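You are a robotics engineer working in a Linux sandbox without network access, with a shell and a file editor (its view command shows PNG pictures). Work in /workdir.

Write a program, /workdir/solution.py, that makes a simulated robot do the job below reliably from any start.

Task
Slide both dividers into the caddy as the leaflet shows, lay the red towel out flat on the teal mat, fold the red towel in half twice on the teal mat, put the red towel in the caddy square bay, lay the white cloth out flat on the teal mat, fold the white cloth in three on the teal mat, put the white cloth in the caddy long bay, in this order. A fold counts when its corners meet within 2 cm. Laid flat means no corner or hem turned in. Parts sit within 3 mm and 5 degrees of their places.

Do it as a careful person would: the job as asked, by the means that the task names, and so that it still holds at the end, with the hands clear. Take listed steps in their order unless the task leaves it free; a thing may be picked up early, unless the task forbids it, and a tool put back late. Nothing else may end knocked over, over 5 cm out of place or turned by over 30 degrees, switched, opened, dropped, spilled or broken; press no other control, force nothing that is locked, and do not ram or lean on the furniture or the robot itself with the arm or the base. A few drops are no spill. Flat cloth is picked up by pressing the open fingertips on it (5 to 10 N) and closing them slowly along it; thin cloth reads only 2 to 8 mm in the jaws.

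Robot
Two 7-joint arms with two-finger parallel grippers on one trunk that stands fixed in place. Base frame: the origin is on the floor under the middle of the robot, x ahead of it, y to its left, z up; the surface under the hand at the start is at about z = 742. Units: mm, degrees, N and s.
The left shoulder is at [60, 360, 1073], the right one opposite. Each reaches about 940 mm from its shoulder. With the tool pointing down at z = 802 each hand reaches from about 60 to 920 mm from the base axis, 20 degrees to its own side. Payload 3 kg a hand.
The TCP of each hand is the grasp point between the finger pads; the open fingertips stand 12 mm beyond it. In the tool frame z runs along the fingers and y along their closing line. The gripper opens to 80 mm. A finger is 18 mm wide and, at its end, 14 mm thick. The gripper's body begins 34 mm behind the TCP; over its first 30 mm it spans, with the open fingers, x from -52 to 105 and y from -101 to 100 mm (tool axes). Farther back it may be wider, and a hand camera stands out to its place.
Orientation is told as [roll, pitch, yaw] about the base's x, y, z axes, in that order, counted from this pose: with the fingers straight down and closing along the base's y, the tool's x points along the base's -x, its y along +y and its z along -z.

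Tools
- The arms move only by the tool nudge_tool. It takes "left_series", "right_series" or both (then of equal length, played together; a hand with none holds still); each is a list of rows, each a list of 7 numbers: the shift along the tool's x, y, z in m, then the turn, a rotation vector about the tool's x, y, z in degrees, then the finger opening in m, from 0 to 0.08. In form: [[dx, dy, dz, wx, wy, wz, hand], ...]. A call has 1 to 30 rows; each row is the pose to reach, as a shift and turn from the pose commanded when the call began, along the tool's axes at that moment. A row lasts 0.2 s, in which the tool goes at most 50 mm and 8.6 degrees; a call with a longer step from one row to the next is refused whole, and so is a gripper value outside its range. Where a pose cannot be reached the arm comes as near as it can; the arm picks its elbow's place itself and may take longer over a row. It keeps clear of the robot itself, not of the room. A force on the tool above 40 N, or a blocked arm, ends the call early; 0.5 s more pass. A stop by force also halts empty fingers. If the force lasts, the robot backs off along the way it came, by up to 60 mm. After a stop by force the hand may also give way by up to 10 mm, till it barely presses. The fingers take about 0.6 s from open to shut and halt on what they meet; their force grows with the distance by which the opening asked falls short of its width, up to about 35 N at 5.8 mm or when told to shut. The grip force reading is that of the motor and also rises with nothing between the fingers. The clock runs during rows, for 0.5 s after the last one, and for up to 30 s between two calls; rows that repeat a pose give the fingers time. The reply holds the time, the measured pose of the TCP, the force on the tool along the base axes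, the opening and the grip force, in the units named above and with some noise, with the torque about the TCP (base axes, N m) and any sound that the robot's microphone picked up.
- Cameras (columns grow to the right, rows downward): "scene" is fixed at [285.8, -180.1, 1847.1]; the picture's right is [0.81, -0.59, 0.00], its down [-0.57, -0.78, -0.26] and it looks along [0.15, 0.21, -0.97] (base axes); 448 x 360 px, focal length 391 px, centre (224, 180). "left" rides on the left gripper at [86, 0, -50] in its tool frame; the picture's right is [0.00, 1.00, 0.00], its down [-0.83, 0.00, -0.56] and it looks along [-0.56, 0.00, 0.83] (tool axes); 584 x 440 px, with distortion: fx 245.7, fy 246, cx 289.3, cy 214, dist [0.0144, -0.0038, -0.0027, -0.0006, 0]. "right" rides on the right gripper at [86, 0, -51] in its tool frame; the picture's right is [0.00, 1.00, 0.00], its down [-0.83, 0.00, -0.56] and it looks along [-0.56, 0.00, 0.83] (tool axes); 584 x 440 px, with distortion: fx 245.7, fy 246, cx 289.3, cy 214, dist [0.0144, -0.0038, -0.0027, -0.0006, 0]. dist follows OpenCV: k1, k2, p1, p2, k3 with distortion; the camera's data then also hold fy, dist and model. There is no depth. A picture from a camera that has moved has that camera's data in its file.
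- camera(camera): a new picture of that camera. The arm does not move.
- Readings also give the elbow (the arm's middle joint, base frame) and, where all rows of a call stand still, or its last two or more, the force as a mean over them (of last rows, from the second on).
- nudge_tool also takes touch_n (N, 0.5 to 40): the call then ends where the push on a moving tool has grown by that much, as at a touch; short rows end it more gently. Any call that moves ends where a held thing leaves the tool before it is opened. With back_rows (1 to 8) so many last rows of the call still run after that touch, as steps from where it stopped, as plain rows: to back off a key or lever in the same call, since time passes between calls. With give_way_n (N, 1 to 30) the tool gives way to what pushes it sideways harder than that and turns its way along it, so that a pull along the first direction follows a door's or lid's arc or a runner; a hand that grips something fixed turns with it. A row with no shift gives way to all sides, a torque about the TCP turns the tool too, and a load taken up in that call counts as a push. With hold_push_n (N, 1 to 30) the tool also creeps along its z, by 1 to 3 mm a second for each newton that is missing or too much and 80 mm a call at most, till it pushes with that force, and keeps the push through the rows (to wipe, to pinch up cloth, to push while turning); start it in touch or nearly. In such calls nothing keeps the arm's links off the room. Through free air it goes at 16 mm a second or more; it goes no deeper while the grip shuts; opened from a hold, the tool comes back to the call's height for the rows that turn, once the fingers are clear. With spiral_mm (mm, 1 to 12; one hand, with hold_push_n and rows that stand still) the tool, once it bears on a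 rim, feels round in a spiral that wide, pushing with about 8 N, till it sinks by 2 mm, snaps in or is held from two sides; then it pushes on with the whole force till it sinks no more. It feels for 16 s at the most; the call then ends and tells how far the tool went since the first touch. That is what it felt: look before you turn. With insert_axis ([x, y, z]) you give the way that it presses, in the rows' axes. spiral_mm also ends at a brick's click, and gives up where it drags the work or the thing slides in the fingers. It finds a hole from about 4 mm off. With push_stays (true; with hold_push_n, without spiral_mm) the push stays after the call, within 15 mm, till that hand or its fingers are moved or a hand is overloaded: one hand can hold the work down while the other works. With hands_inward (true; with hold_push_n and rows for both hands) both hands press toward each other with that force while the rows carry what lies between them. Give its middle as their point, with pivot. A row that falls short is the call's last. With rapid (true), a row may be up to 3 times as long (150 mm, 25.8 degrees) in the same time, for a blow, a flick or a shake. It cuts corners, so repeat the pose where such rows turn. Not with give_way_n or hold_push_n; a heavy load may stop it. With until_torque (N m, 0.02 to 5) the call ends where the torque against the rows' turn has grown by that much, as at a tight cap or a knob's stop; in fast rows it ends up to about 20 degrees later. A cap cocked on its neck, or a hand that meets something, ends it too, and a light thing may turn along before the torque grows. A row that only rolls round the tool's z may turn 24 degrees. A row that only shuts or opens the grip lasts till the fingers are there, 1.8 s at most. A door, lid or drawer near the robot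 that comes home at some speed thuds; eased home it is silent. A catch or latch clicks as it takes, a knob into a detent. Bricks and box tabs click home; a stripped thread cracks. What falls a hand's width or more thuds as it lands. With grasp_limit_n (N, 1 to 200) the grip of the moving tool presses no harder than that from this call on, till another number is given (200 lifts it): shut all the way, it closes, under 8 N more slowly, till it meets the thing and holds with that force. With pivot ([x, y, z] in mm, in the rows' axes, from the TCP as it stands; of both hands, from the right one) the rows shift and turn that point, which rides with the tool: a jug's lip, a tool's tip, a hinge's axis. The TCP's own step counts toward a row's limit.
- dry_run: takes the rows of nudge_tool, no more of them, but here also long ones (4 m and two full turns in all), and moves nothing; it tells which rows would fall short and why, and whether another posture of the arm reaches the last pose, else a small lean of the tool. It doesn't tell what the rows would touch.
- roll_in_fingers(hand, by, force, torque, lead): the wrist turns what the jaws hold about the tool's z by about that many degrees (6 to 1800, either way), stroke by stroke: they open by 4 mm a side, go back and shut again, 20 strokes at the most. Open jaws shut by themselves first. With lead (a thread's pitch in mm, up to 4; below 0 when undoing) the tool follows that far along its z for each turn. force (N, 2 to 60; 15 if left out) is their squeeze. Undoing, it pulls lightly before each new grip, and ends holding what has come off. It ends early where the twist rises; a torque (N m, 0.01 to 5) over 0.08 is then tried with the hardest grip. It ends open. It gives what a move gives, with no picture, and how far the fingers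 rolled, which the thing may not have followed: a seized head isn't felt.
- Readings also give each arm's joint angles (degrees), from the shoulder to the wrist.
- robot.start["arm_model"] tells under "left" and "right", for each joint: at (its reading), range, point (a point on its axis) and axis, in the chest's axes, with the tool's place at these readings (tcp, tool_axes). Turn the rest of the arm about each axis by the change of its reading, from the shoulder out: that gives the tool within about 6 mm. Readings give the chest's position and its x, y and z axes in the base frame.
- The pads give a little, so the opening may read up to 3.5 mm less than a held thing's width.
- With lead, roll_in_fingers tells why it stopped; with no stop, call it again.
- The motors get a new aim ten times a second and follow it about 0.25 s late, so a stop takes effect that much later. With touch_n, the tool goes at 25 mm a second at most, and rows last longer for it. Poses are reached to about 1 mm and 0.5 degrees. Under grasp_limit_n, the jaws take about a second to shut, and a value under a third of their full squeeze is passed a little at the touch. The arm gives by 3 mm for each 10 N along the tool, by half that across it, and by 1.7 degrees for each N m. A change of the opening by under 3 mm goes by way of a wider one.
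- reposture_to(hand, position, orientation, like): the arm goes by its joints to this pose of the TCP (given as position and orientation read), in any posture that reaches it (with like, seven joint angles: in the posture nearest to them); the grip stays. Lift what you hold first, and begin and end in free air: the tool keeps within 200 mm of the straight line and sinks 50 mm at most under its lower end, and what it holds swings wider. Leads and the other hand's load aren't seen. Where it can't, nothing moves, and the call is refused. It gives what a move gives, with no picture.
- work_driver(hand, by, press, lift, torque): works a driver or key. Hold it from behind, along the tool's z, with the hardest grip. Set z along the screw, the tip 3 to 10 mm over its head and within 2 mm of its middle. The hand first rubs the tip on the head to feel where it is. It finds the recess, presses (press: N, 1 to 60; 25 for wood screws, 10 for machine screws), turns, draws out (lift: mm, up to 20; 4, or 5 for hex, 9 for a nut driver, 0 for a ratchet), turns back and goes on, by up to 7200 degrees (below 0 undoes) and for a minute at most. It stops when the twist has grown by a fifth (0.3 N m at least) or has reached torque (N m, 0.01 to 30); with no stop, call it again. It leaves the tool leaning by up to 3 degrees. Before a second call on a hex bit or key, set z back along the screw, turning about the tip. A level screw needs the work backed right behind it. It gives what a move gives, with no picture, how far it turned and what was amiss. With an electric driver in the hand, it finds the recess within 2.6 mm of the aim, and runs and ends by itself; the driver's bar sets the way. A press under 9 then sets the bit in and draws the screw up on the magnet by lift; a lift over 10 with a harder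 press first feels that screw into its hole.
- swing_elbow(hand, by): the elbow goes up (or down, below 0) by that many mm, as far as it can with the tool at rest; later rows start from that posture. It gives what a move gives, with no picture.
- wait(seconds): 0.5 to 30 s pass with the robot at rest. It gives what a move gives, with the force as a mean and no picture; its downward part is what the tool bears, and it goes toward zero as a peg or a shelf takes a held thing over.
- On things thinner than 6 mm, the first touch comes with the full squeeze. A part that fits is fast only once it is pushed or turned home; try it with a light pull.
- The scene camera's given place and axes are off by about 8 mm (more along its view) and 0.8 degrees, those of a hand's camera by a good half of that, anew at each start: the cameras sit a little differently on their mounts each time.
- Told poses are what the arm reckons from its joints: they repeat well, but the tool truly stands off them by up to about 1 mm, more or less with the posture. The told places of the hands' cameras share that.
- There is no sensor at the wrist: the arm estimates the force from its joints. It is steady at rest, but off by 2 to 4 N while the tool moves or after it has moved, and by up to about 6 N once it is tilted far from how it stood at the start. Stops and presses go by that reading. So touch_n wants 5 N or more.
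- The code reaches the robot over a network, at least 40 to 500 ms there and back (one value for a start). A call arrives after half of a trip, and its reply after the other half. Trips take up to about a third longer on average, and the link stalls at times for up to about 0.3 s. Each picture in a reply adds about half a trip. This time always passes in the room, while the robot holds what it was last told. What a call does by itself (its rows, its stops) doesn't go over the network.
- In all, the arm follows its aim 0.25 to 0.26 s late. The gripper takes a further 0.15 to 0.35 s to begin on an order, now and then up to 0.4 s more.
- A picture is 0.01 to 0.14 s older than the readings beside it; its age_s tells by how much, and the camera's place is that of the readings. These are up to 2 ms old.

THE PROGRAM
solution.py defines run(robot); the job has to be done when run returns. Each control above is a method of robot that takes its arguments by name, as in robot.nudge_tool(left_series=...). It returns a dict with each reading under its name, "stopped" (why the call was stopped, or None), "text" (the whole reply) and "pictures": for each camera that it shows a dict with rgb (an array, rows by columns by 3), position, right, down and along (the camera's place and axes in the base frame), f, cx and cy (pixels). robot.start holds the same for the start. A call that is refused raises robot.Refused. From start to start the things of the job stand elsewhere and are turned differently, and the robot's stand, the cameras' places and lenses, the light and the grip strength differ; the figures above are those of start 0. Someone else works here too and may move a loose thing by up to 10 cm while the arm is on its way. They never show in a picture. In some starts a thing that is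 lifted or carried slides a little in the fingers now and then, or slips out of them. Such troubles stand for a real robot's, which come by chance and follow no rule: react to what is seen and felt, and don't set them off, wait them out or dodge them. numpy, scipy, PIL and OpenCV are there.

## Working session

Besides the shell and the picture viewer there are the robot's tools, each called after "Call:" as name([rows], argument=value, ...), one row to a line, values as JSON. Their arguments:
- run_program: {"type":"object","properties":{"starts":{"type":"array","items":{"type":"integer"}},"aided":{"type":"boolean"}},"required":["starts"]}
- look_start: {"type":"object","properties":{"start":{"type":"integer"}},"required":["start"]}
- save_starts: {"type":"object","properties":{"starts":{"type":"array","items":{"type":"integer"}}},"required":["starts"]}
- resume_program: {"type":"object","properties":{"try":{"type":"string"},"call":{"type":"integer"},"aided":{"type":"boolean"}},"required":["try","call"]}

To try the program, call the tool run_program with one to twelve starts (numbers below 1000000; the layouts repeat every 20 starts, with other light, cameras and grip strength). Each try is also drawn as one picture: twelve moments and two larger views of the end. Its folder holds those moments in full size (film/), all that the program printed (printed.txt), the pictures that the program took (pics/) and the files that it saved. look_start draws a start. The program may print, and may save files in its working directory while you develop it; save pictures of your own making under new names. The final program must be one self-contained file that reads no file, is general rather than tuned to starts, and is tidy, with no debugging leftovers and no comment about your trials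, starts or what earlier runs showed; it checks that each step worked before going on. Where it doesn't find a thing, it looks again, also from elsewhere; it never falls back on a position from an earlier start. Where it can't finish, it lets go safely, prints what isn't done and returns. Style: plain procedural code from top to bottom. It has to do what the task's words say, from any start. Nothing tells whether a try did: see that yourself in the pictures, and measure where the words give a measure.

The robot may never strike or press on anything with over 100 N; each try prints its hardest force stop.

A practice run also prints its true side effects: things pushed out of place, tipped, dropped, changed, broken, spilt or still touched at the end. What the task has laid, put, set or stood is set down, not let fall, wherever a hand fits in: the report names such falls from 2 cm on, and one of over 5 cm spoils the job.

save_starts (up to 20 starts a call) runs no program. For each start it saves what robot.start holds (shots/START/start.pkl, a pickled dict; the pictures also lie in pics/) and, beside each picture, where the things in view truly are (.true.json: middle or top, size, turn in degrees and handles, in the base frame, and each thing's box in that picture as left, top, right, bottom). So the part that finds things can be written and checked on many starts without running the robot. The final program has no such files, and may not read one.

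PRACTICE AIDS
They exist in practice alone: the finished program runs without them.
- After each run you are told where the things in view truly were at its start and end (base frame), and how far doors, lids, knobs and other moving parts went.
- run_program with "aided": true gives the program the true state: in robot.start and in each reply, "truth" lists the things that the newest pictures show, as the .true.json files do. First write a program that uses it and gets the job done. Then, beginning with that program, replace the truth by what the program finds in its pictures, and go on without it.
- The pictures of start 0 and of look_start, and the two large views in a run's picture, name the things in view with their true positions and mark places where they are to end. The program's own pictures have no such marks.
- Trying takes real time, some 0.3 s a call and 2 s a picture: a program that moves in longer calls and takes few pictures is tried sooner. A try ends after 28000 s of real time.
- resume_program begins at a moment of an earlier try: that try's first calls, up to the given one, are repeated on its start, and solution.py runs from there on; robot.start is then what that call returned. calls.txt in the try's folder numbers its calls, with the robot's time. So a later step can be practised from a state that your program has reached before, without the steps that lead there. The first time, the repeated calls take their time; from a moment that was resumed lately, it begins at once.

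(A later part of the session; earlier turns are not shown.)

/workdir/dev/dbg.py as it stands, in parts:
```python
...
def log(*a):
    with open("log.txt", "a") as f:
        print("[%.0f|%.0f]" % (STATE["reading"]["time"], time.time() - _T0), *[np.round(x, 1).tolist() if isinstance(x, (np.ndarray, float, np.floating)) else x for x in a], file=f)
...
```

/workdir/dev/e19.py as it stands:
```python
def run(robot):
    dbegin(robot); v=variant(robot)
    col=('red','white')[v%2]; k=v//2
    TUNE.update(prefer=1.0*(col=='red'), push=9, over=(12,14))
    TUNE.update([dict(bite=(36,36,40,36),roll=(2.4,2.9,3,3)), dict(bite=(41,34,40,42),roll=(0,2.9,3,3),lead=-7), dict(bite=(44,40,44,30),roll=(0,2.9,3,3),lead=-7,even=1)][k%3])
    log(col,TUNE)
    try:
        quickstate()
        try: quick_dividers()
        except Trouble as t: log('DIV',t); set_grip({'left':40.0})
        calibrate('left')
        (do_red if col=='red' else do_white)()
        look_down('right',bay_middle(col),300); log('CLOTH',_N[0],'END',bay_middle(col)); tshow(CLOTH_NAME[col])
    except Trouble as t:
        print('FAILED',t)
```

```bash
cd /workdir/dev; ls old* ; ls ../runs | sed 's/_start.*//' | uniq -c | tail -22 | tr '\n' ' '; for r in 033 034 035 036 037; do for d in ../runs/${r}_*; do grep -h -A1 " F1 " $d/log.txt 2>/dev/null | grep -h "open" | sed "s/^/$(basename $d) /" | cut -c1-150; done; done | head -50
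```

```text
old_p40_a.txt
old_p60_a.txt
old_p60_b.txt
old_p60_c.txt
old_p60_d.txt
old_p60_e.txt
old_p60_f.txt
old_p60_g.txt
old_p60_h.txt
old_p60_i.txt
old_p60_j.txt
old_p60_k.txt
old_p60_l.txt
old_p60_m.txt
old_p60_n.txt
old_p60_o.txt
old_p60_p.txt
     12 024       2 025      12 026      12 027       1 028       1 029      12 030      12 031      12 032       1 033       1 034       1 035      12 036       1 037       1 038      12 039       1 040      12 041      12 042       1 043      12 044      12 045 033_start0 [248|648]  red towel [[469, 184, 743], [666, 14, 743], [664, 13, 751], [469, 173, 747]] open 53.0 top 764.0
034_start0 [248|91]  red towel [[490, 196, 743], [670, 9, 743], [670, 10, 751], [486, 185, 746]] open 53.0 top 761.0
035_start0 [246|97]  red towel [[490, 196, 743], [670, 10, 743], [670, 10, 751], [491, 189, 746]] open 53.0 top 759.0
036_start0 [245|613]  red towel [[482, 193, 743], [671, 14, 744], [668, 15, 751], [482, 186, 746]] open 52.0 top 759.0
036_start10 [229|536]  red towel [[487, 194, 743], [675, 13, 743], [674, 16, 750], [486, 185, 746]] open 53.0 top 759.0
036_start11 [206|559]  red towel [[484, 193, 743], [672, 18, 745], [673, 22, 750], [479, 178, 752]] open 51.0 top 759.0
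036_start12 [199|495]  red towel [[482, 191, 743], [668, 15, 743], [667, 17, 746], [459, 159, 745]] open 50.0 top 770.0
036_start14 [194|469]  red towel [[485, 192, 743], [661, 19, 747], [669, 23, 763], [493, 181, 745]] open 52.0 top 763.0
036_start16 [217|553]  red towel [[485, 195, 747], [666, 9, 743], [673, 9, 749], [490, 184, 758]] open 53.0 top 759.0
036_start2 [218|534]  red towel [[488, 189, 743], [670, 10, 748], [670, 10, 752], [492, 180, 755]] open 53.0 top 759.0
036_start3 [319|852]  red towel [[469, 183, 743], [642, -9, 743], [667, -9, 743], [508, 190, 748]] open 57.0 top 760.0
036_start4 [224|542]  red towel [[486, 192, 743], [672, 15, 743], [666, 22, 759], [485, 182, 746]] open 53.0 top 759.0
036_start5 [217|543]  red towel [[489, 192, 743], [671, 11, 743], [671, 13, 746], [474, 172, 746]] open 53.0 top 761.0
036_start6 [263|672]  red towel [[495, 188, 750], [660, -7, 743], [655, -29, 750], [505, 177, 744]] open 53.0 top 760.0
036_start9 [196|515]  red towel [[491, 193, 743], [671, 8, 743], [671, 11, 744], [489, 188, 751]] open 52.0 top 759.0
037_start0 [254|134]  red towel [[490, 196, 743], [670, 9, 743], [671, 8, 751], [493, 189, 746]] open 53.0 top 759.0
```

```bash
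cd /workdir; grep -h "JOLT" runs/045_*/log.txt runs/044_*/log.txt | sed -E 's/ r: \[([^]]*)\] \[[^]]*\] F\[([^]]*)\] w[0-9.]* g[0-9.]*/ R \1 F \2/; s/the force on the tool passed.*/40N/; s/the held thing left.*/LEFT/; s/stopped in //' | cut -c1-170 | head -70; head -c 1500 runs/045_start0/calls.txt | tail -c 700
```

```text
[262|620] JOLT l: [502.4, 170.1, 756.6] [-0.2, 8.0, -90.7] F[-0.2, -0.6, 1.4] w4.0 g0.1 R 506.7, -53.6, 757.4 F 1.7, 0.4, 1.0 row 16 (left hand): LEFT
[277|677] JOLT l: [502.2, 171.0, 756.8] [-0.1, 7.4, -90.7] F[0.1, -1.2, 1.6] w40.8 g0.0 row 8 (left hand): 40N
[303|782] JOLT l: [502.7, 170.0, 756.8] [0.0, 7.7, -90.8] F[-0.4, -0.8, 1.3] w55.6 g0.5 row 6 (left hand): 40N
[392|1051] JOLT l: [520.2, 138.1, 756.2] [2.8, -0.1, -96.7] F[0.1, -2.1, 2.6] w50.8 g0.4 row 9 (left hand): 40N
[103|170] JOLT l: [416.6, 363.8, 755.6] [0.6, -0.7, -87.2] F[0.4, -1.0, -0.6] w3.9 g0.2 R 423.3, 263.0, 758.1 F -0.2, -4.8, 0.3 row 16 (left hand): LEFT
[294|784] JOLT l: [459.0, 160.7, 756.6] [-0.1, 4.9, -77.2] F[-0.7, 0.1, 5.4] w37.8 g0.0 R 499.1, -13.5, 756.8 F 2.0, -3.1, 1.1 row 7 (left hand): 40N
[297|797] JOLT l: [459.3, 160.2, 757.0] [-0.1, 5.3, -77.3] F[1.6, 1.1, -0.6] w30.0 g0.0 R 499.9, -13.2, 756.8 F 1.0, -3.6, -0.2 row 9 (left hand): 40N
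[301|815] JOLT l: [459.5, 159.9, 756.5] [-0.1, 5.3, -77.3] F[-8.4, 4.9, 29.2] w19.1 g1.6 R 499.9, -13.0, 756.8 F 1.6, -1.1, 1.1 row 10 (left hand): 40N
[366|1016] JOLT l: [496.2, 198.3, 757.0] [0.0, 7.6, -89.9] F[0.1, 0.1, 0.9] w49.1 g0.2 R 494.4, -22.3, 757.6 F -0.3, -1.3, 1.0 row 9 (left hand): LEFT
[370|1031] JOLT l: [495.1, 196.5, 757.0] [0.0, 7.9, -90.3] F[-2.1, 0.0, -0.5] w30.0 g0.4 R 494.2, -21.5, 757.0 F 0.7, -3.5, 2.2 row 12 (left hand): LEFT
[233|554] JOLT l: [509.9, 164.4, 757.5] [0.0, 8.1, -91.4] F[0.0, -0.6, 1.7] w24.8 g0.3 R 501.6, -62.2, 756.9 F -0.3, -0.5, 0.5 row 9 (left hand): LEFT
[236|565] JOLT l: [509.0, 164.1, 757.3] [0.1, 8.0, -91.3] F[-1.0, -1.3, 0.4] w20.9 g0.0 R 501.7, -62.2, 756.7 F 0.1, 0.5, 2.5 row 8 (right hand): LEFT
[217|496] JOLT l: [509.5, 164.5, 757.3] [0.0, 7.7, -90.8] F[0.8, -1.5, 0.3] w50.0 g0.1 R 506.7, -62.6, 756.8 F -0.7, 1.6, 2.7 row 9 (right hand): LEFT
[249|609] JOLT l: [419.8, 143.2, 758.3] [0.0, 7.8, -79.3] F[0.6, 0.7, -0.2] w39.0 g0.1 R 455.8, -78.8, 757.3 F 0.3, 0.0, 0.7 row 7 (left hand): 40N
[251|619] JOLT l: [420.4, 142.9, 758.0] [0.0, 7.8, -79.6] F[1.4, -0.4, -0.4] w39.0 g0.1 R 456.7, -78.5, 757.2 F 0.1, -0.3, 3.1 row 7 (left hand): LEFT
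[254|633] JOLT l: [420.0, 142.7, 757.8] [0.0, 7.9, -79.6] F[0.8, 0.8, 3.5] w32.2 g0.1 R 456.2, -78.6, 757.1 F 0.0, -0.1, 4.5 row 9 (left hand): 40N
[266|678] JOLT l: [419.3, 142.7, 757.9] [-0.1, 7.7, -79.6] F[0.5, -0.7, 1.2] w0.0 g21.0 R 456.5, -77.6, 757.8 F 0.5, 0.2, 2.9 row 17 (left hand): 40N
[278|719] JOLT l: [419.9, 142.8, 758.0] [0.0, 8.0, -79.6] F[1.6, -1.0, 0.1] w44.2 g0.0 row 7 (left hand): 40N
[280|726] JOLT l: [419.9, 142.7, 758.0] [0.1, 7.7, -79.7] F[1.5, 0.5, 0.9] w45.0 g0.0 row 7 (left hand): 40N
[346|935] JOLT l: [605.0, 207.0, 756.0] [-1.8, -0.1, -87.0] F[-0.5, -1.0, -0.3] w39.0 g0.9 R 614.6, -15.8, 756.0 F 0.3, 0.6, 1.2 row 9 (left hand): 40N
[618|1503] JOLT l: [413.1, 174.1, 757.1] [0.1, 7.9, -87.7] F[0.2, -0.5, -0.7] w44.1 g0.0 R 421.5, -49.4, 756.9 F -0.8, -1.5, 3.3 row 4 (left hand): 40N
[620|1510] JOLT l: [413.2, 172.4, 757.1] [0.1, 7.8, -87.6] F[0.6, -0.3, -0.5] w44.1 g0.1 R 421.9, -49.4, 756.9 F 0.0, -1.0, 2.8 row 5 (left hand): 40N
[622|1518] JOLT l: [412.7, 172.8, 757.6] [0.0, 7.8, -87.7] F[0.0, -1.2, 0.4] w44.1 g0.0 R 421.5, -49.3, 756.9 F -1.4, 0.1, 3.2 row 5 (left hand): 40N
[625|1530] JOLT l: [413.2, 172.8, 756.8] [-0.1, 7.9, -87.3] F[-3.0, -1.1, 0.9] w35.9 g0.0 R 422.0, -49.1, 756.8 F -0.4, 0.9, 2.1 row 8 (left hand): 40N
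[628|1547] JOLT l: [412.7, 173.0, 756.7] [-0.2, 7.5, -87.4] F[-1.5, -0.4, 0.0] w23.1 g0.2 R 421.8, -49.2, 756.8 F -1.1, -2.0, -1.1 row 10 (left hand): 40N
[638|1582] JOLT l: [412.3, 173.1, 756.6] [0.0, 8.0, -87.4] F[-0.8, 0.8, 7.3] w50.4 g0.0 row 6 (left hand): 40N
[639|1588] JOLT l: [413.9, 172.5, 757.5] [0.0, 7.9, -87.3] F[-0.1, -1.2, -1.7] w50.4 g0.0 row 3 (left hand): 40N
[642|1596] JOLT l: [413.4, 172.6, 757.0] [0.0, 7.6, -87.4] F[1.0, -1.5, 0.8] w45.1 g0.1 row 7 (left hand): 40N
[645|1607] JOLT l: [413.5, 172.6, 756.9] [-0.1, 8.0, -87.4] F[-1.0, 1.9, 2.0] w32.3 g0.1 row 10 (left hand): 40N
[647|1614] JOLT l: [413.1, 172.4, 757.0] [-0.2, 8.0, -87.5] F[0.3, 0.0, -1.0] w32.3 g0.4 row 7 (left hand): 40N
[657|1647] JOLT l: [412.4, 173.6, 757.9] [0.1, 7.7, -87.4] F[0.5, -0.3, 0.7] w56.1 g0.2 row 6 (left hand): 40N
[658|1653] JOLT l: [413.9, 172.9, 756.7] [0.0, 8.2, -87.4] F[-0.8, 0.7, 1.8] w56.1 g0.1 row 4 (left hand): 40N
[660|1660] JOLT l: [412.8, 171.8, 757.2] [0.1, 7.5, -87.4] F[0.7, -0.5, 1.1] w51.0 g0.0 row 7 (left hand): 40N
[662|1667] JOLT l: [413.1, 173.0, 757.1] [-0.1, 8.0, -87.5] F[-1.0, 0.6, -0.7] w56.1 g0.0 row 5 (left hand): 40N
[664|1673] JOLT l: [412.4, 172.5, 757.5] [-0.1, 7.9, -87.5] F[-1.4, 0.8, -1.2] w56.1 g0.0 row 4 (left hand): 40N
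[698|1825] JOLT l: [416.3, 203.6, 756.5] [-0.1, 7.8, -89.5] F[-1.5, 1.2, -0.1] w10.3 g0.0 R 417.3, -20.5, 756.9 F 1.0, 0.3, 1.0 row 5 (left hand): 40N
[378|966] JOLT l: [519.6, 15.4, 755.9] [0.1, -0.3, -78.0] F[1.8, -0.4, 1.0] w8.5 g0.0 row 15 (left hand): LEFT
[392|1004] JOLT l: [519.3, 15.5, 756.3] [-0.3, -0.4, -77.8] F[-1.4, 0.4, 1.8] w24.4 g0.1 row 12 (left hand): LEFT
[498|1306] JOLT l: [540.3, 332.8, 755.7] [-0.4, -0.5, -78.6] F[0.2, -0.1, 2.3] w6.7 g0.0 R 557.4, 233.3, 757.4 F 1.1, -3.0, 3.8 row 15 (right hand): LEFT
[501|1320] JOLT l: [540.8, 332.6, 756.0] [0.0, -0.8, -78.8] F[0.8, 0.1, 1.3] w3.9 g0.0 R 556.8, 230.6, 757.3 F 1.1, -4.2, 0.9 row 8 (right hand): LEFT
[572|1629] JOLT l: [476.1, 203.5, 756.4] [0.0, 7.5, -89.9] F[-3.9, 0.3, 8.7] w28.1 g0.8 R 473.3, -16.8, 756.6 F 0.2, -3.6, 0.3 row 10 (left hand): 40N
[578|1661] JOLT l: [475.6, 202.9, 757.0] [-0.3, 7.7, -90.3] F[0.6, 0.1, 0.1] w8.3 g0.1 R 474.1, -15.7, 756.6 F 0.1, -3.2, -0.4 row 13 (left hand): 40N
[589|1717] JOLT l: [475.3, 203.2, 756.9] [-0.1, 8.1, -90.0] F[1.5, 1.3, 1.3] w46.0 g0.1 row 7 (left hand): 40N
[590|1723] JOLT l: [476.2, 202.3, 756.6] [0.0, 8.0, -90.1] F[-1.8, 0.4, 9.1] w49.9 g0.1 row 3 (left hand): 40N
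[596|1761] JOLT l: [476.2, 203.4, 757.0] [-0.2, 7.9, -90.2] F[-1.0, -1.2, 0.6] w3.2 g0.3 row 17 (left hand): LEFT
[478|1219] JOLT l: [528.3, 169.2, 757.3] [0.0, 7.7, -89.7] F[-0.7, -0.7, 2.3] w27.4 g0.0 R 528.2, -56.2, 757.0 F -1.8, 1.1, 1.8 row 11 (right hand): LEFT
[482|1235] JOLT l: [528.4, 169.2, 757.9] [-0.2, 7.9, -89.9] F[0.1, -0.7, 3.7] w11.1 g2.4 R 529.7, -55.5, 756.7 F 0.3, 0.4, 3.1 row 10 (left hand): LEFT
[178|303] JOLT l: [417.3, 366.7, 755.7] [0.7, 0.1, -87.7] F[-0.4, -0.4, 2.4] w3.8 g0.2 R 423.8, 264.1, 756.2 F 1.0, 1.2, 1.7 row 16 (left hand): LEFT
[365|911] JOLT l: [518.8, 177.4, 757.4] [0.0, 7.8, -92.6] F[-1.3, -0.5, -0.2] w18.5 g0.0 R 506.6, -53.2, 756.9 F 0.1, 1.9, 1.5 row 12 (right hand): LEFT
[383|973] JOLT l: [518.8, 177.8, 757.4] [0.0, 7.6, -92.9] F[-1.1, -0.8, -0.6] w50.0 g0.0 row 5 (left hand): 40N
[385|981] JOLT l: [519.1, 177.8, 757.2] [0.0, 8.1, -93.1] F[0.2, 0.1, 1.9] w44.1 g0.3 row 7 (left hand): 40N
[390|999] JOLT l: [519.5, 177.3, 757.1] [-0.1, 7.9, -92.7] F[-0.5, 0.2, 2.0] w15.1 g0.8 row 14 (left hand): LEFT
[509|1150] JOLT l: [515.1, 173.8, 757.9] [0.1, 8.1, -90.3] F[0.1, -1.5, 1.1] w44.0 g0.0 R 514.3, -53.7, 757.3 F 0.4, -1.1, 2.1 row 4 (left hand): 40N
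[515|1170] JOLT l: [515.8, 173.2, 757.9] [-0.1, 7.8, -90.3] F[0.9, 0.6, -0.1] w4.2 g0.0 R 514.7, -52.2, 757.2 F 0.4, -0.7, 1.5 row 16 (left hand): LEFT
[692|1880] JOLT l: [402.3, 208.6, 753.5] [0.0, 8.0, -89.7] F[0.3, 0.2, 1.9] w48.8 g0.2 R 400.5, -27.0, 757.3 F 0.5, 0.3, 2.2 row 13 (left hand): 40N
[560|1574] JOLT l: [382.9, 95.5, 758.9] [0.1, 7.7, 37.4] F[0.7, 0.6, 2.2] w14.1 g0.9 row 13 (left hand): LEFT
[729|2068] JOLT l: [418.6, 165.1, 757.3] [0.1, 7.7, -90.3] F[-0.8, 0.6, 4.5] w38.4 g0.0 R 415.8, -57.6, 757.1 F 1.8, 0.7, -0.2 row 7 (left hand): 40N
[731|2079] JOLT l: [418.0, 164.8, 756.7] [0.1, 7.6, -90.4] F[-3.7, 0.1, 17.9] w38.4 g0.0 R 416.3, -57.6, 756.9 F -2.2, -0.2, 2.2 row 7 (left hand): 40N
[733|2091] JOLT l: [417.2, 164.3, 757.9] [0.0, 8.0, -90.5] F[0.2, -0.3, 0.5] w37.5 g0.0 R 415.9, -57.2, 757.2 F 1.1, -0.4, 1.6 row 7 (left hand): 40N
[735|2101] JOLT l: [418.5, 164.5, 757.2] [0.0, 7.8, -90.6] F[-0.6, 0.6, -0.3] w37.5 g0.0 R 416.1, -57.3, 756.9 F -0.5, 0.5, 3.9 row 7 (left hand): 40N
[740|2125] JOLT l: [417.3, 164.8, 757.7] [0.0, 7.9, -90.7] F[0.7, -0.3, -0.7] w10.8 g0.1 R 415.5, -57.4, 757.3 F -1.5, 1.1, 4.3 row 14 (left hand): 40N
[795|2330] JOLT l: [423.9, 199.1, 757.4] [0.1, 7.5, -88.8] F[-0.5, 0.2, 0.7] w44.1 g0.6 R 431.4, -23.5, 757.6 F -1.8, 0.6, 1.4 row 6 (left hand): 40N
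[797|2342] JOLT l: [422.8, 198.3, 758.0] [0.1, 7.8, -88.8] F[0.0, -0.7, -0.2] w38.1 g0.1 R 432.7, -22.6, 756.8 F 0.1, -0.3, 2.6 row 7 (left hand): 40N
[799|2351] JOLT l: [423.9, 199.3, 757.9] [0.1, 7.8, -88.8] F[-0.3, 1.0, -1.1] w44.1 g0.0 R 431.5, -22.5, 756.8 F 1.8, -0.4, 0.9 row 6 (left hand): 40N
[801|2360] JOLT l: [423.6, 198.8, 758.0] [0.0, 7.8, -88.8] F[-0.6, 0.2, 0.6] w44.1 g0.0 R 432.1, -22.0, 756.9 F 0.0, -1.0, 3.1 row 6 (left hand): 40N
[803|2369] JOLT l: [423.2, 198.7, 757.0] [0.0, 7.8, -88.9] F[0.6, 1.4, 1.4] w38.1 g0.8 R 431.8, -22.2, 757.0 F 0.3, 0.2, 2.0 row 7 (left hand): 40N
[204|350] JOLT l: [417.3, 366.0, 755.3] [0.4, 0.2, -87.8] F[-1.2, 0.5, 3.8] w3.9 g0.7 R 424.4, 264.6, 759.3 F -1.3, 0.7, 5.1 row 16 (left hand): LEFT
dge_tool
41 93.4 s nudge_tool
42 95.7 s nudge_tool
43 100.9 s nudge_tool
44 102.0 s nudge_tool
45 104.6 s nudge_tool
46 107.3 s nudge_tool
47 108.5 s swing_elbow
48 110.9 s nudge_tool
49 112.6 s swing_elbow
50 114.5 s nudge_tool
51 117.0 s nudge_tool
52 118.2 s swing_elbow
53 120.0 s nudge_tool
54 121.4 s swing_elbow
55 125.1 s nudge_tool
56 126.4 s nudge_tool
57 129.1 s nudge_tool
58 133.8 s nudge_tool
59 141.5 s nudge_tool
60 145.7 s nudge_tool
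61 148.1 s nudge_tool
62 150.2 s nudge_tool
63 151.7 s nudge_tool
64 155.2 s reposture_to
65 156.7 s nudge_tool
66 160.0 s reposture_to
67 161.7 s nudge_tool
68 162.3 s camera
69 166.3 s reposture_to
70 169.4 s reposture_to
71 171.0 s nudge_tool
```

```bash
cd /workdir/dev; grep -n "def fold\|def lay_over" old_p60_[a-e].txt e19.py e2[0-3].py 2>/dev/null | head; sed -n '/^def fold/,/^def [a-eg-z]/p' e19.py | head -50; cat p30_survey.py | sed -n 1,60p
```

```text
old_p60_a.txt:241:def fold_in_half(box):
old_p60_a.txt:253:def fold_across(box):
old_p60_a.txt:266:def fold_in_three(box):
old_p60_b.txt:254:def fold_in_half(box):
old_p60_b.txt:267:def fold_across(box):
old_p60_b.txt:280:def fold_in_three(box):
old_p60_c.txt:306:def fold_in_half(box):
old_p60_c.txt:319:def fold_across(box):
old_p60_c.txt:332:def fold_in_three(box):
old_p60_d.txt:328:def fold_over(grips, ends):


# ---------------------------------------------------------------- the bench, the mat and the caddy

def lift_clear(hands):
    """Raise low hands straight up, clear of everything on the bench."""
    clear = STATE["mat"]["z"] + 150
    low = {hand: (at(position(hand), clear),) for hand in hands if position(hand)[2] < clear - 10}
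    if low:
        move(low)


def park(*hands):
    """Raise the hands and draw them back to their own sides."""
    lift_clear(hands)
    for hand in hands:
        place = np.array([410.0, 470.0 * SIDE[hand], STATE["mat"]["z"] + 270])
        if np.linalg.norm(position(hand) - place) < 10:
            continue
        if not holding(hand):
            swing(hand, place, turned(-30 * SIDE[hand]))
        if np.linalg.norm(position(hand) - place) > 10:
            move({hand: (place, turned(-30 * SIDE[hand]))})


def let_go():
    """Set down on the mat whatever the hands hold, and draw them back."""
    for hand in HANDS:
        if holding(hand):
            if not holding(other(hand)):
                park(other(hand))
                over = at(STATE["mat"]["middle"], max(position(hand)[2], STATE["mat"]["z"] + 150))
                move({hand: [(at(position(hand), over[2]),), (over, turned())]})
            lowering = {each: (at(position(each), STATE["mat"]["z"] + TIP + 6),) for each in HANDS if holding(each)}
            move(lowering, step=5.0, touch_n=8)
            set_grip({each: 40.0 for each in lowering}, 2)
    park(*HANDS)


def look_down(hand, xy, height, yaw=0.0):
    """A picture from that high over a point of the bench."""
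    place, pose = camera_pose(at(xy, STATE["mat"]["z"] + height), yaw)
    place[:2] = SHOULDER[hand] + unit(place[:2] - SHOULDER[hand]) * np.clip(stretch_to(hand, place), 330, 700)
    lift_clear([hand])
    if abs(elbow_offset(hand)) > 25:
        swing(hand, place, pose)
    go({hand: (place, pose, 80.0)}, rest=1)
    return look(hand)


def search(finder, what, hands=HANDS):
    """Look over the bench, from one place after another, until the finder gives something."""
    for x, y, height in ((520, 290, 450), (500, 130, 480), (650, 400, 480), (400, 480, 420)):
        for hand in (hand for hand in hands if not holding(hand)):
            if abs(position(other(hand))[1]) < 380 and y < 250:
                park(other(hand))
            found = finder(look_down(hand, (x, y * SIDE[hand]), height))
            if found is not None:
                return found
    raise Trouble(f"the {what} was not found")
```

```bash
cd /workdir; for s in 0 1 2 3 4 10 13 16; do echo "== $s"; python3 - <<EOF
import re
L=[l for l in open('runs/044_start$s/log.txt') if ' look ' not in l and 'swung' not in l and 'sides' not in l]
idx=[i for i,l in enumerate(L) if ' F1 ' in l and 'white' in L[i+1]]
for i in idx:
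    j=max(k for k in range(i) if 'white cloth' in L[k])
    for l in L[j:i+14]:
        l=re.sub(r' \[[^]]*\] F\[[^]]*\]','',l); l=l.replace('the force on the tool passed its limit','40N').replace('stopped in ','')
        if 'JOLT' in l: print('   J',end=''); continue
        if any(w in l for w in('white cloth','pinched','raised')): print(l[:135].rstrip())
EOF
done
```

```text
== 0
[622|1603]  white cloth [[382, 196, 743], [370, -62, 743], [625, -72, 743], [641, 177, 743]] open 100.0 top 748.0
[648|1663] pinched l: [554.7, 162.3, 756.3] w0.0 g27.3 r: [538.9, -60.1, 756.8] w8.0 g26.6
[650|1671] raised 0.0 2.4
[666|1726] pinched l: [553.0, 161.7, 756.4] w2.2 g15.8
[668|1734] raised 2.2
[687|1792]  white cloth [[405, 194, 743], [408, -65, 743], [467, -58, 743], [479, 188, 747]] open 36.0 top 765.0
[708|1855] pinched l: [436.7, 159.7, 756.1] w10.6 g33.0 r: [432.3, -39.1, 756.6] w5.2 g23.6
[710|1867] raised 10.4 4.8
[714|1898] hang white cloth [[437, 149, 743], [479, -70, 813], [461, -58, 855], [467, 187, 852]] open 24.0 top 884.0
[732|2008] hang white cloth [[464, -277, 760], [637, -392, 744], [630, -381, 770], [384, -375, 778]] open 33.0 top 801.0
[752|2046]  white cloth [[464, -264, 775], [634, -391, 745], [616, -340, 745], [387, -355, 744]] open 37.0 top 800.0
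== 1
[640|1718]  white cloth [[401, 189, 753], [403, -57, 743], [649, -68, 745], [648, 186, 743]] open 94.0 top 771.0
[661|1786] pinched l: [560.9, 174.6, 757.5] w2.0 g35.0 r: [564.5, -54.0, 757.9] w2.0 g35.4
[663|1798] raised 2.0 2.0
[678|1872]  white cloth [[398, 186, 747], [420, -66, 743], [508, -62, 746], [490, 193, 749]] open 38.0 top 766.0
[698|1939] pinched l: [462.0, 169.0, 757.3] w2.0 g35.3 r: [473.4, -42.5, 759.0] w2.7 g35.2
[700|1954] raised 2.0 2.0
[703|1980] hang white cloth [[395, 185, 747], [404, -61, 751], [505, -62, 868], [485, 193, 869]] open 40.0 top 884.0
[720|2077] hang white cloth [[381, -229, 748], [455, -325, 793], [636, -368, 768], [385, -370, 767]] open 46.0 top 800.0
[739|2118]  white cloth [[384, -212, 746], [454, -305, 794], [627, -360, 754], [376, -355, 745]] open 50.0 top 800.0
== 2
[626|1686]  white cloth [[391, 187, 743], [405, -70, 743], [654, -56, 743], [643, 186, 755]] open 97.0 top 757.0
[647|1736] pinched l: [563.6, 168.7, 756.7] w1.4 g2.4 r: [562.8, -49.7, 756.4] w4.3 g3.9
[651|1751] raised 0.4 2.2
[665|1802] pinched l: [565.0, 167.9, 756.9] w6.1 g6.7
[667|1808] raised 2.2
[682|1849]  white cloth [[420, 198, 743], [421, -61, 743], [505, -53, 747], [479, 171, 760]] open 35.0 top 771.0
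[700|1909] pinched l: [440.7, 171.2, 756.5] w13.3 g18.2 r: [452.3, -31.9, 755.9] w5.0 g5.9
[702|1919] raised 13.0 2.9
[705|1941] hang white cloth [[499, 173, 825], [469, -56, 788], [477, -57, 862], [476, 172, 874]] open 22.0 top 877.0
[720|2045] hang white cloth [[416, -356, 753], [632, -397, 744], [638, -387, 779], [405, -381, 793]] open 25.0 top 797.0
[739|2080]  white cloth [[414, -354, 757], [630, -395, 745], [639, -347, 749], [401, -347, 765]] open 33.0 top 775.0
== 3
[616|1715]  white cloth [[406, 185, 754], [409, -70, 766], [653, -74, 743], [643, 178, 743]] open 94.0 top 766.0
[638|1771] pinched l: [563.6, 161.7, 756.6] w2.3 g10.2 r: [564.5, -64.2, 756.3] w2.2 g10.3
[640|1778] raised 2.3 2.2
[654|1843]  white cloth [[424, 186, 743], [424, -71, 744], [509, -75, 743], [509, 180, 743]] open 37.0 top 760.0
[671|1891] pinched l: [474.3, 157.4, 756.3] w12.1 g26.2 r: [470.3, -51.3, 756.0] w3.8 g20.0
[672|1900] raised 11.7 3.8
[675|1920] hang white cloth [[431, 130, 743], [518, -88, 802], [498, -76, 861], [507, 180, 859]] open 24.0 top 875.0
[689|2004] hang white cloth [[468, -279, 745], [643, -415, 744], [635, -420, 807], [384, -410, 816]] open 40.0 top 832.0
[705|2031]  white cloth [[470, -274, 780], [643, -404, 748], [631, -405, 782], [380, -391, 749]] open 41.0 top 800.0
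== 4
[779|2009]  white cloth [[380, 187, 743], [390, -58, 757], [642, -71, 743], [637, 183, 743]] open 99.0 top 773.0
[804|2076] pinched l: [550.3, 165.0, 757.3] w2.2 g8.1 r: [556.5, -56.5, 756.5] w2.8 g5.3
[806|2086] raised 2.2 2.5
[828|2183]  white cloth [[396, 192, 743], [372, -54, 757], [458, -80, 743], [493, 174, 743]] open 38.0 top 778.0
[847|2257] pinched l: [453.7, 150.0, 756.9] w3.0 g8.1 r: [427.8, -51.6, 759.5] w6.8 g13.1
[849|2274] raised 2.5 4.5
[852|2305] hang white cloth [[417, 148, 743], [454, -75, 792], [459, -82, 857], [479, 172, 858]] open 24.0 top 873.0
[869|2415] hang white cloth [[394, -365, 746], [617, -397, 744], [637, -375, 769], [385, -378, 770]] open 29.0 top 785.0
[888|2459]  white cloth [[392, -354, 745], [614, -392, 744], [621, -334, 755], [389, -340, 745]] open 32.0 top 786.0
== 10
[716|1865]  white cloth [[363, 214, 741], [367, -33, 743], [624, -32, 750], [618, 212, 741]] open 96.0 top 771.0
[740|1939] pinched l: [535.9, 190.5, 756.7] w1.7 g31.6 r: [538.9, -24.1, 757.5] w2.3 g6.0
[742|1952] raised 1.7 2.3
[760|2006]  white cloth [[367, 214, 741], [378, -38, 743], [465, -34, 759], [435, 215, 750]] open 36.0 top 767.0
[779|2057] pinched l: [424.4, 186.9, 755.9] w2.5 g30.3 r: [436.1, -17.7, 756.1] w3.1 g9.8
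[781|2070] raised 2.3 2.7
[784|2104] hang white cloth [[462, 221, 782], [467, -37, 781], [465, -30, 887], [454, 213, 876]] open 16.0 top 887.0
[802|2220] hang white cloth [[377, -404, 745], [631, -392, 745], [631, -375, 794], [385, -371, 781]] open 25.0 top 795.0
[821|2259]  white cloth [[372, -384, 745], [627, -383, 744], [633, -343, 751], [380, -337, 761]] open 32.0 top 766.0
== 13
[706|2200]  white cloth [[361, 152, 743], [402, -89, 766], [636, -52, 743], [620, 180, 743]] open 93.0 top 780.0
[727|2269] pinched l: [532.6, 149.5, 756.9] w2.3 g14.5 r: [559.0, -63.6, 756.7] w4.4 g7.5
[729|2278] raised 2.3 1.8
[745|2336]  white cloth [[387, 165, 743], [397, -77, 762], [479, -51, 746], [444, 165, 758]] open 34.0 top 781.0
[750|2344]  white cloth [[387, 165, 743], [397, -77, 762], [479, -51, 746], [444, 165, 758]] open 34.0 top 781.0
[772|2441] pinched l: [426.1, 124.1, 757.2] w2.8 g16.7 r: [452.9, -57.4, 763.3] w7.4 g17.8
[774|2455] raised 2.5 3.9
== 16
[728|1967]  white cloth [[377, 178, 743], [371, -78, 743], [625, -81, 747], [636, 171, 743]] open 99.0 top 752.0
[749|2012] pinched l: [547.4, 150.1, 756.7] w0.0 g25.1 r: [538.8, -66.8, 756.4] w8.1 g25.4
[751|2018] raised 0.0 1.9
[761|2051] pinched l: [547.2, 150.1, 756.7] w2.2 g24.6
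[763|2057] raised 2.2
[780|2110]  white cloth [[400, 179, 743], [405, -81, 743], [475, -85, 744], [480, 170, 744]] open 36.0 top 760.0
[798|2162] pinched l: [445.1, 143.8, 756.5] w11.1 g31.9 r: [439.1, -55.0, 756.5] w4.1 g10.5
[799|2171] raised 11.1 2.6
[802|2193] hang white cloth [[411, 104, 743], [465, -71, 801], [461, -87, 869], [481, 165, 858]] open 24.0 top 875.0
[819|2284] hang white cloth [[425, -330, 779], [608, -377, 745], [637, -383, 775], [399, -383, 760]] open 32.0 top 788.0
[838|2322]  white cloth [[426, -319, 779], [607, -372, 745], [631, -345, 755], [399, -355, 744]] open 36.0 top 784.0
```

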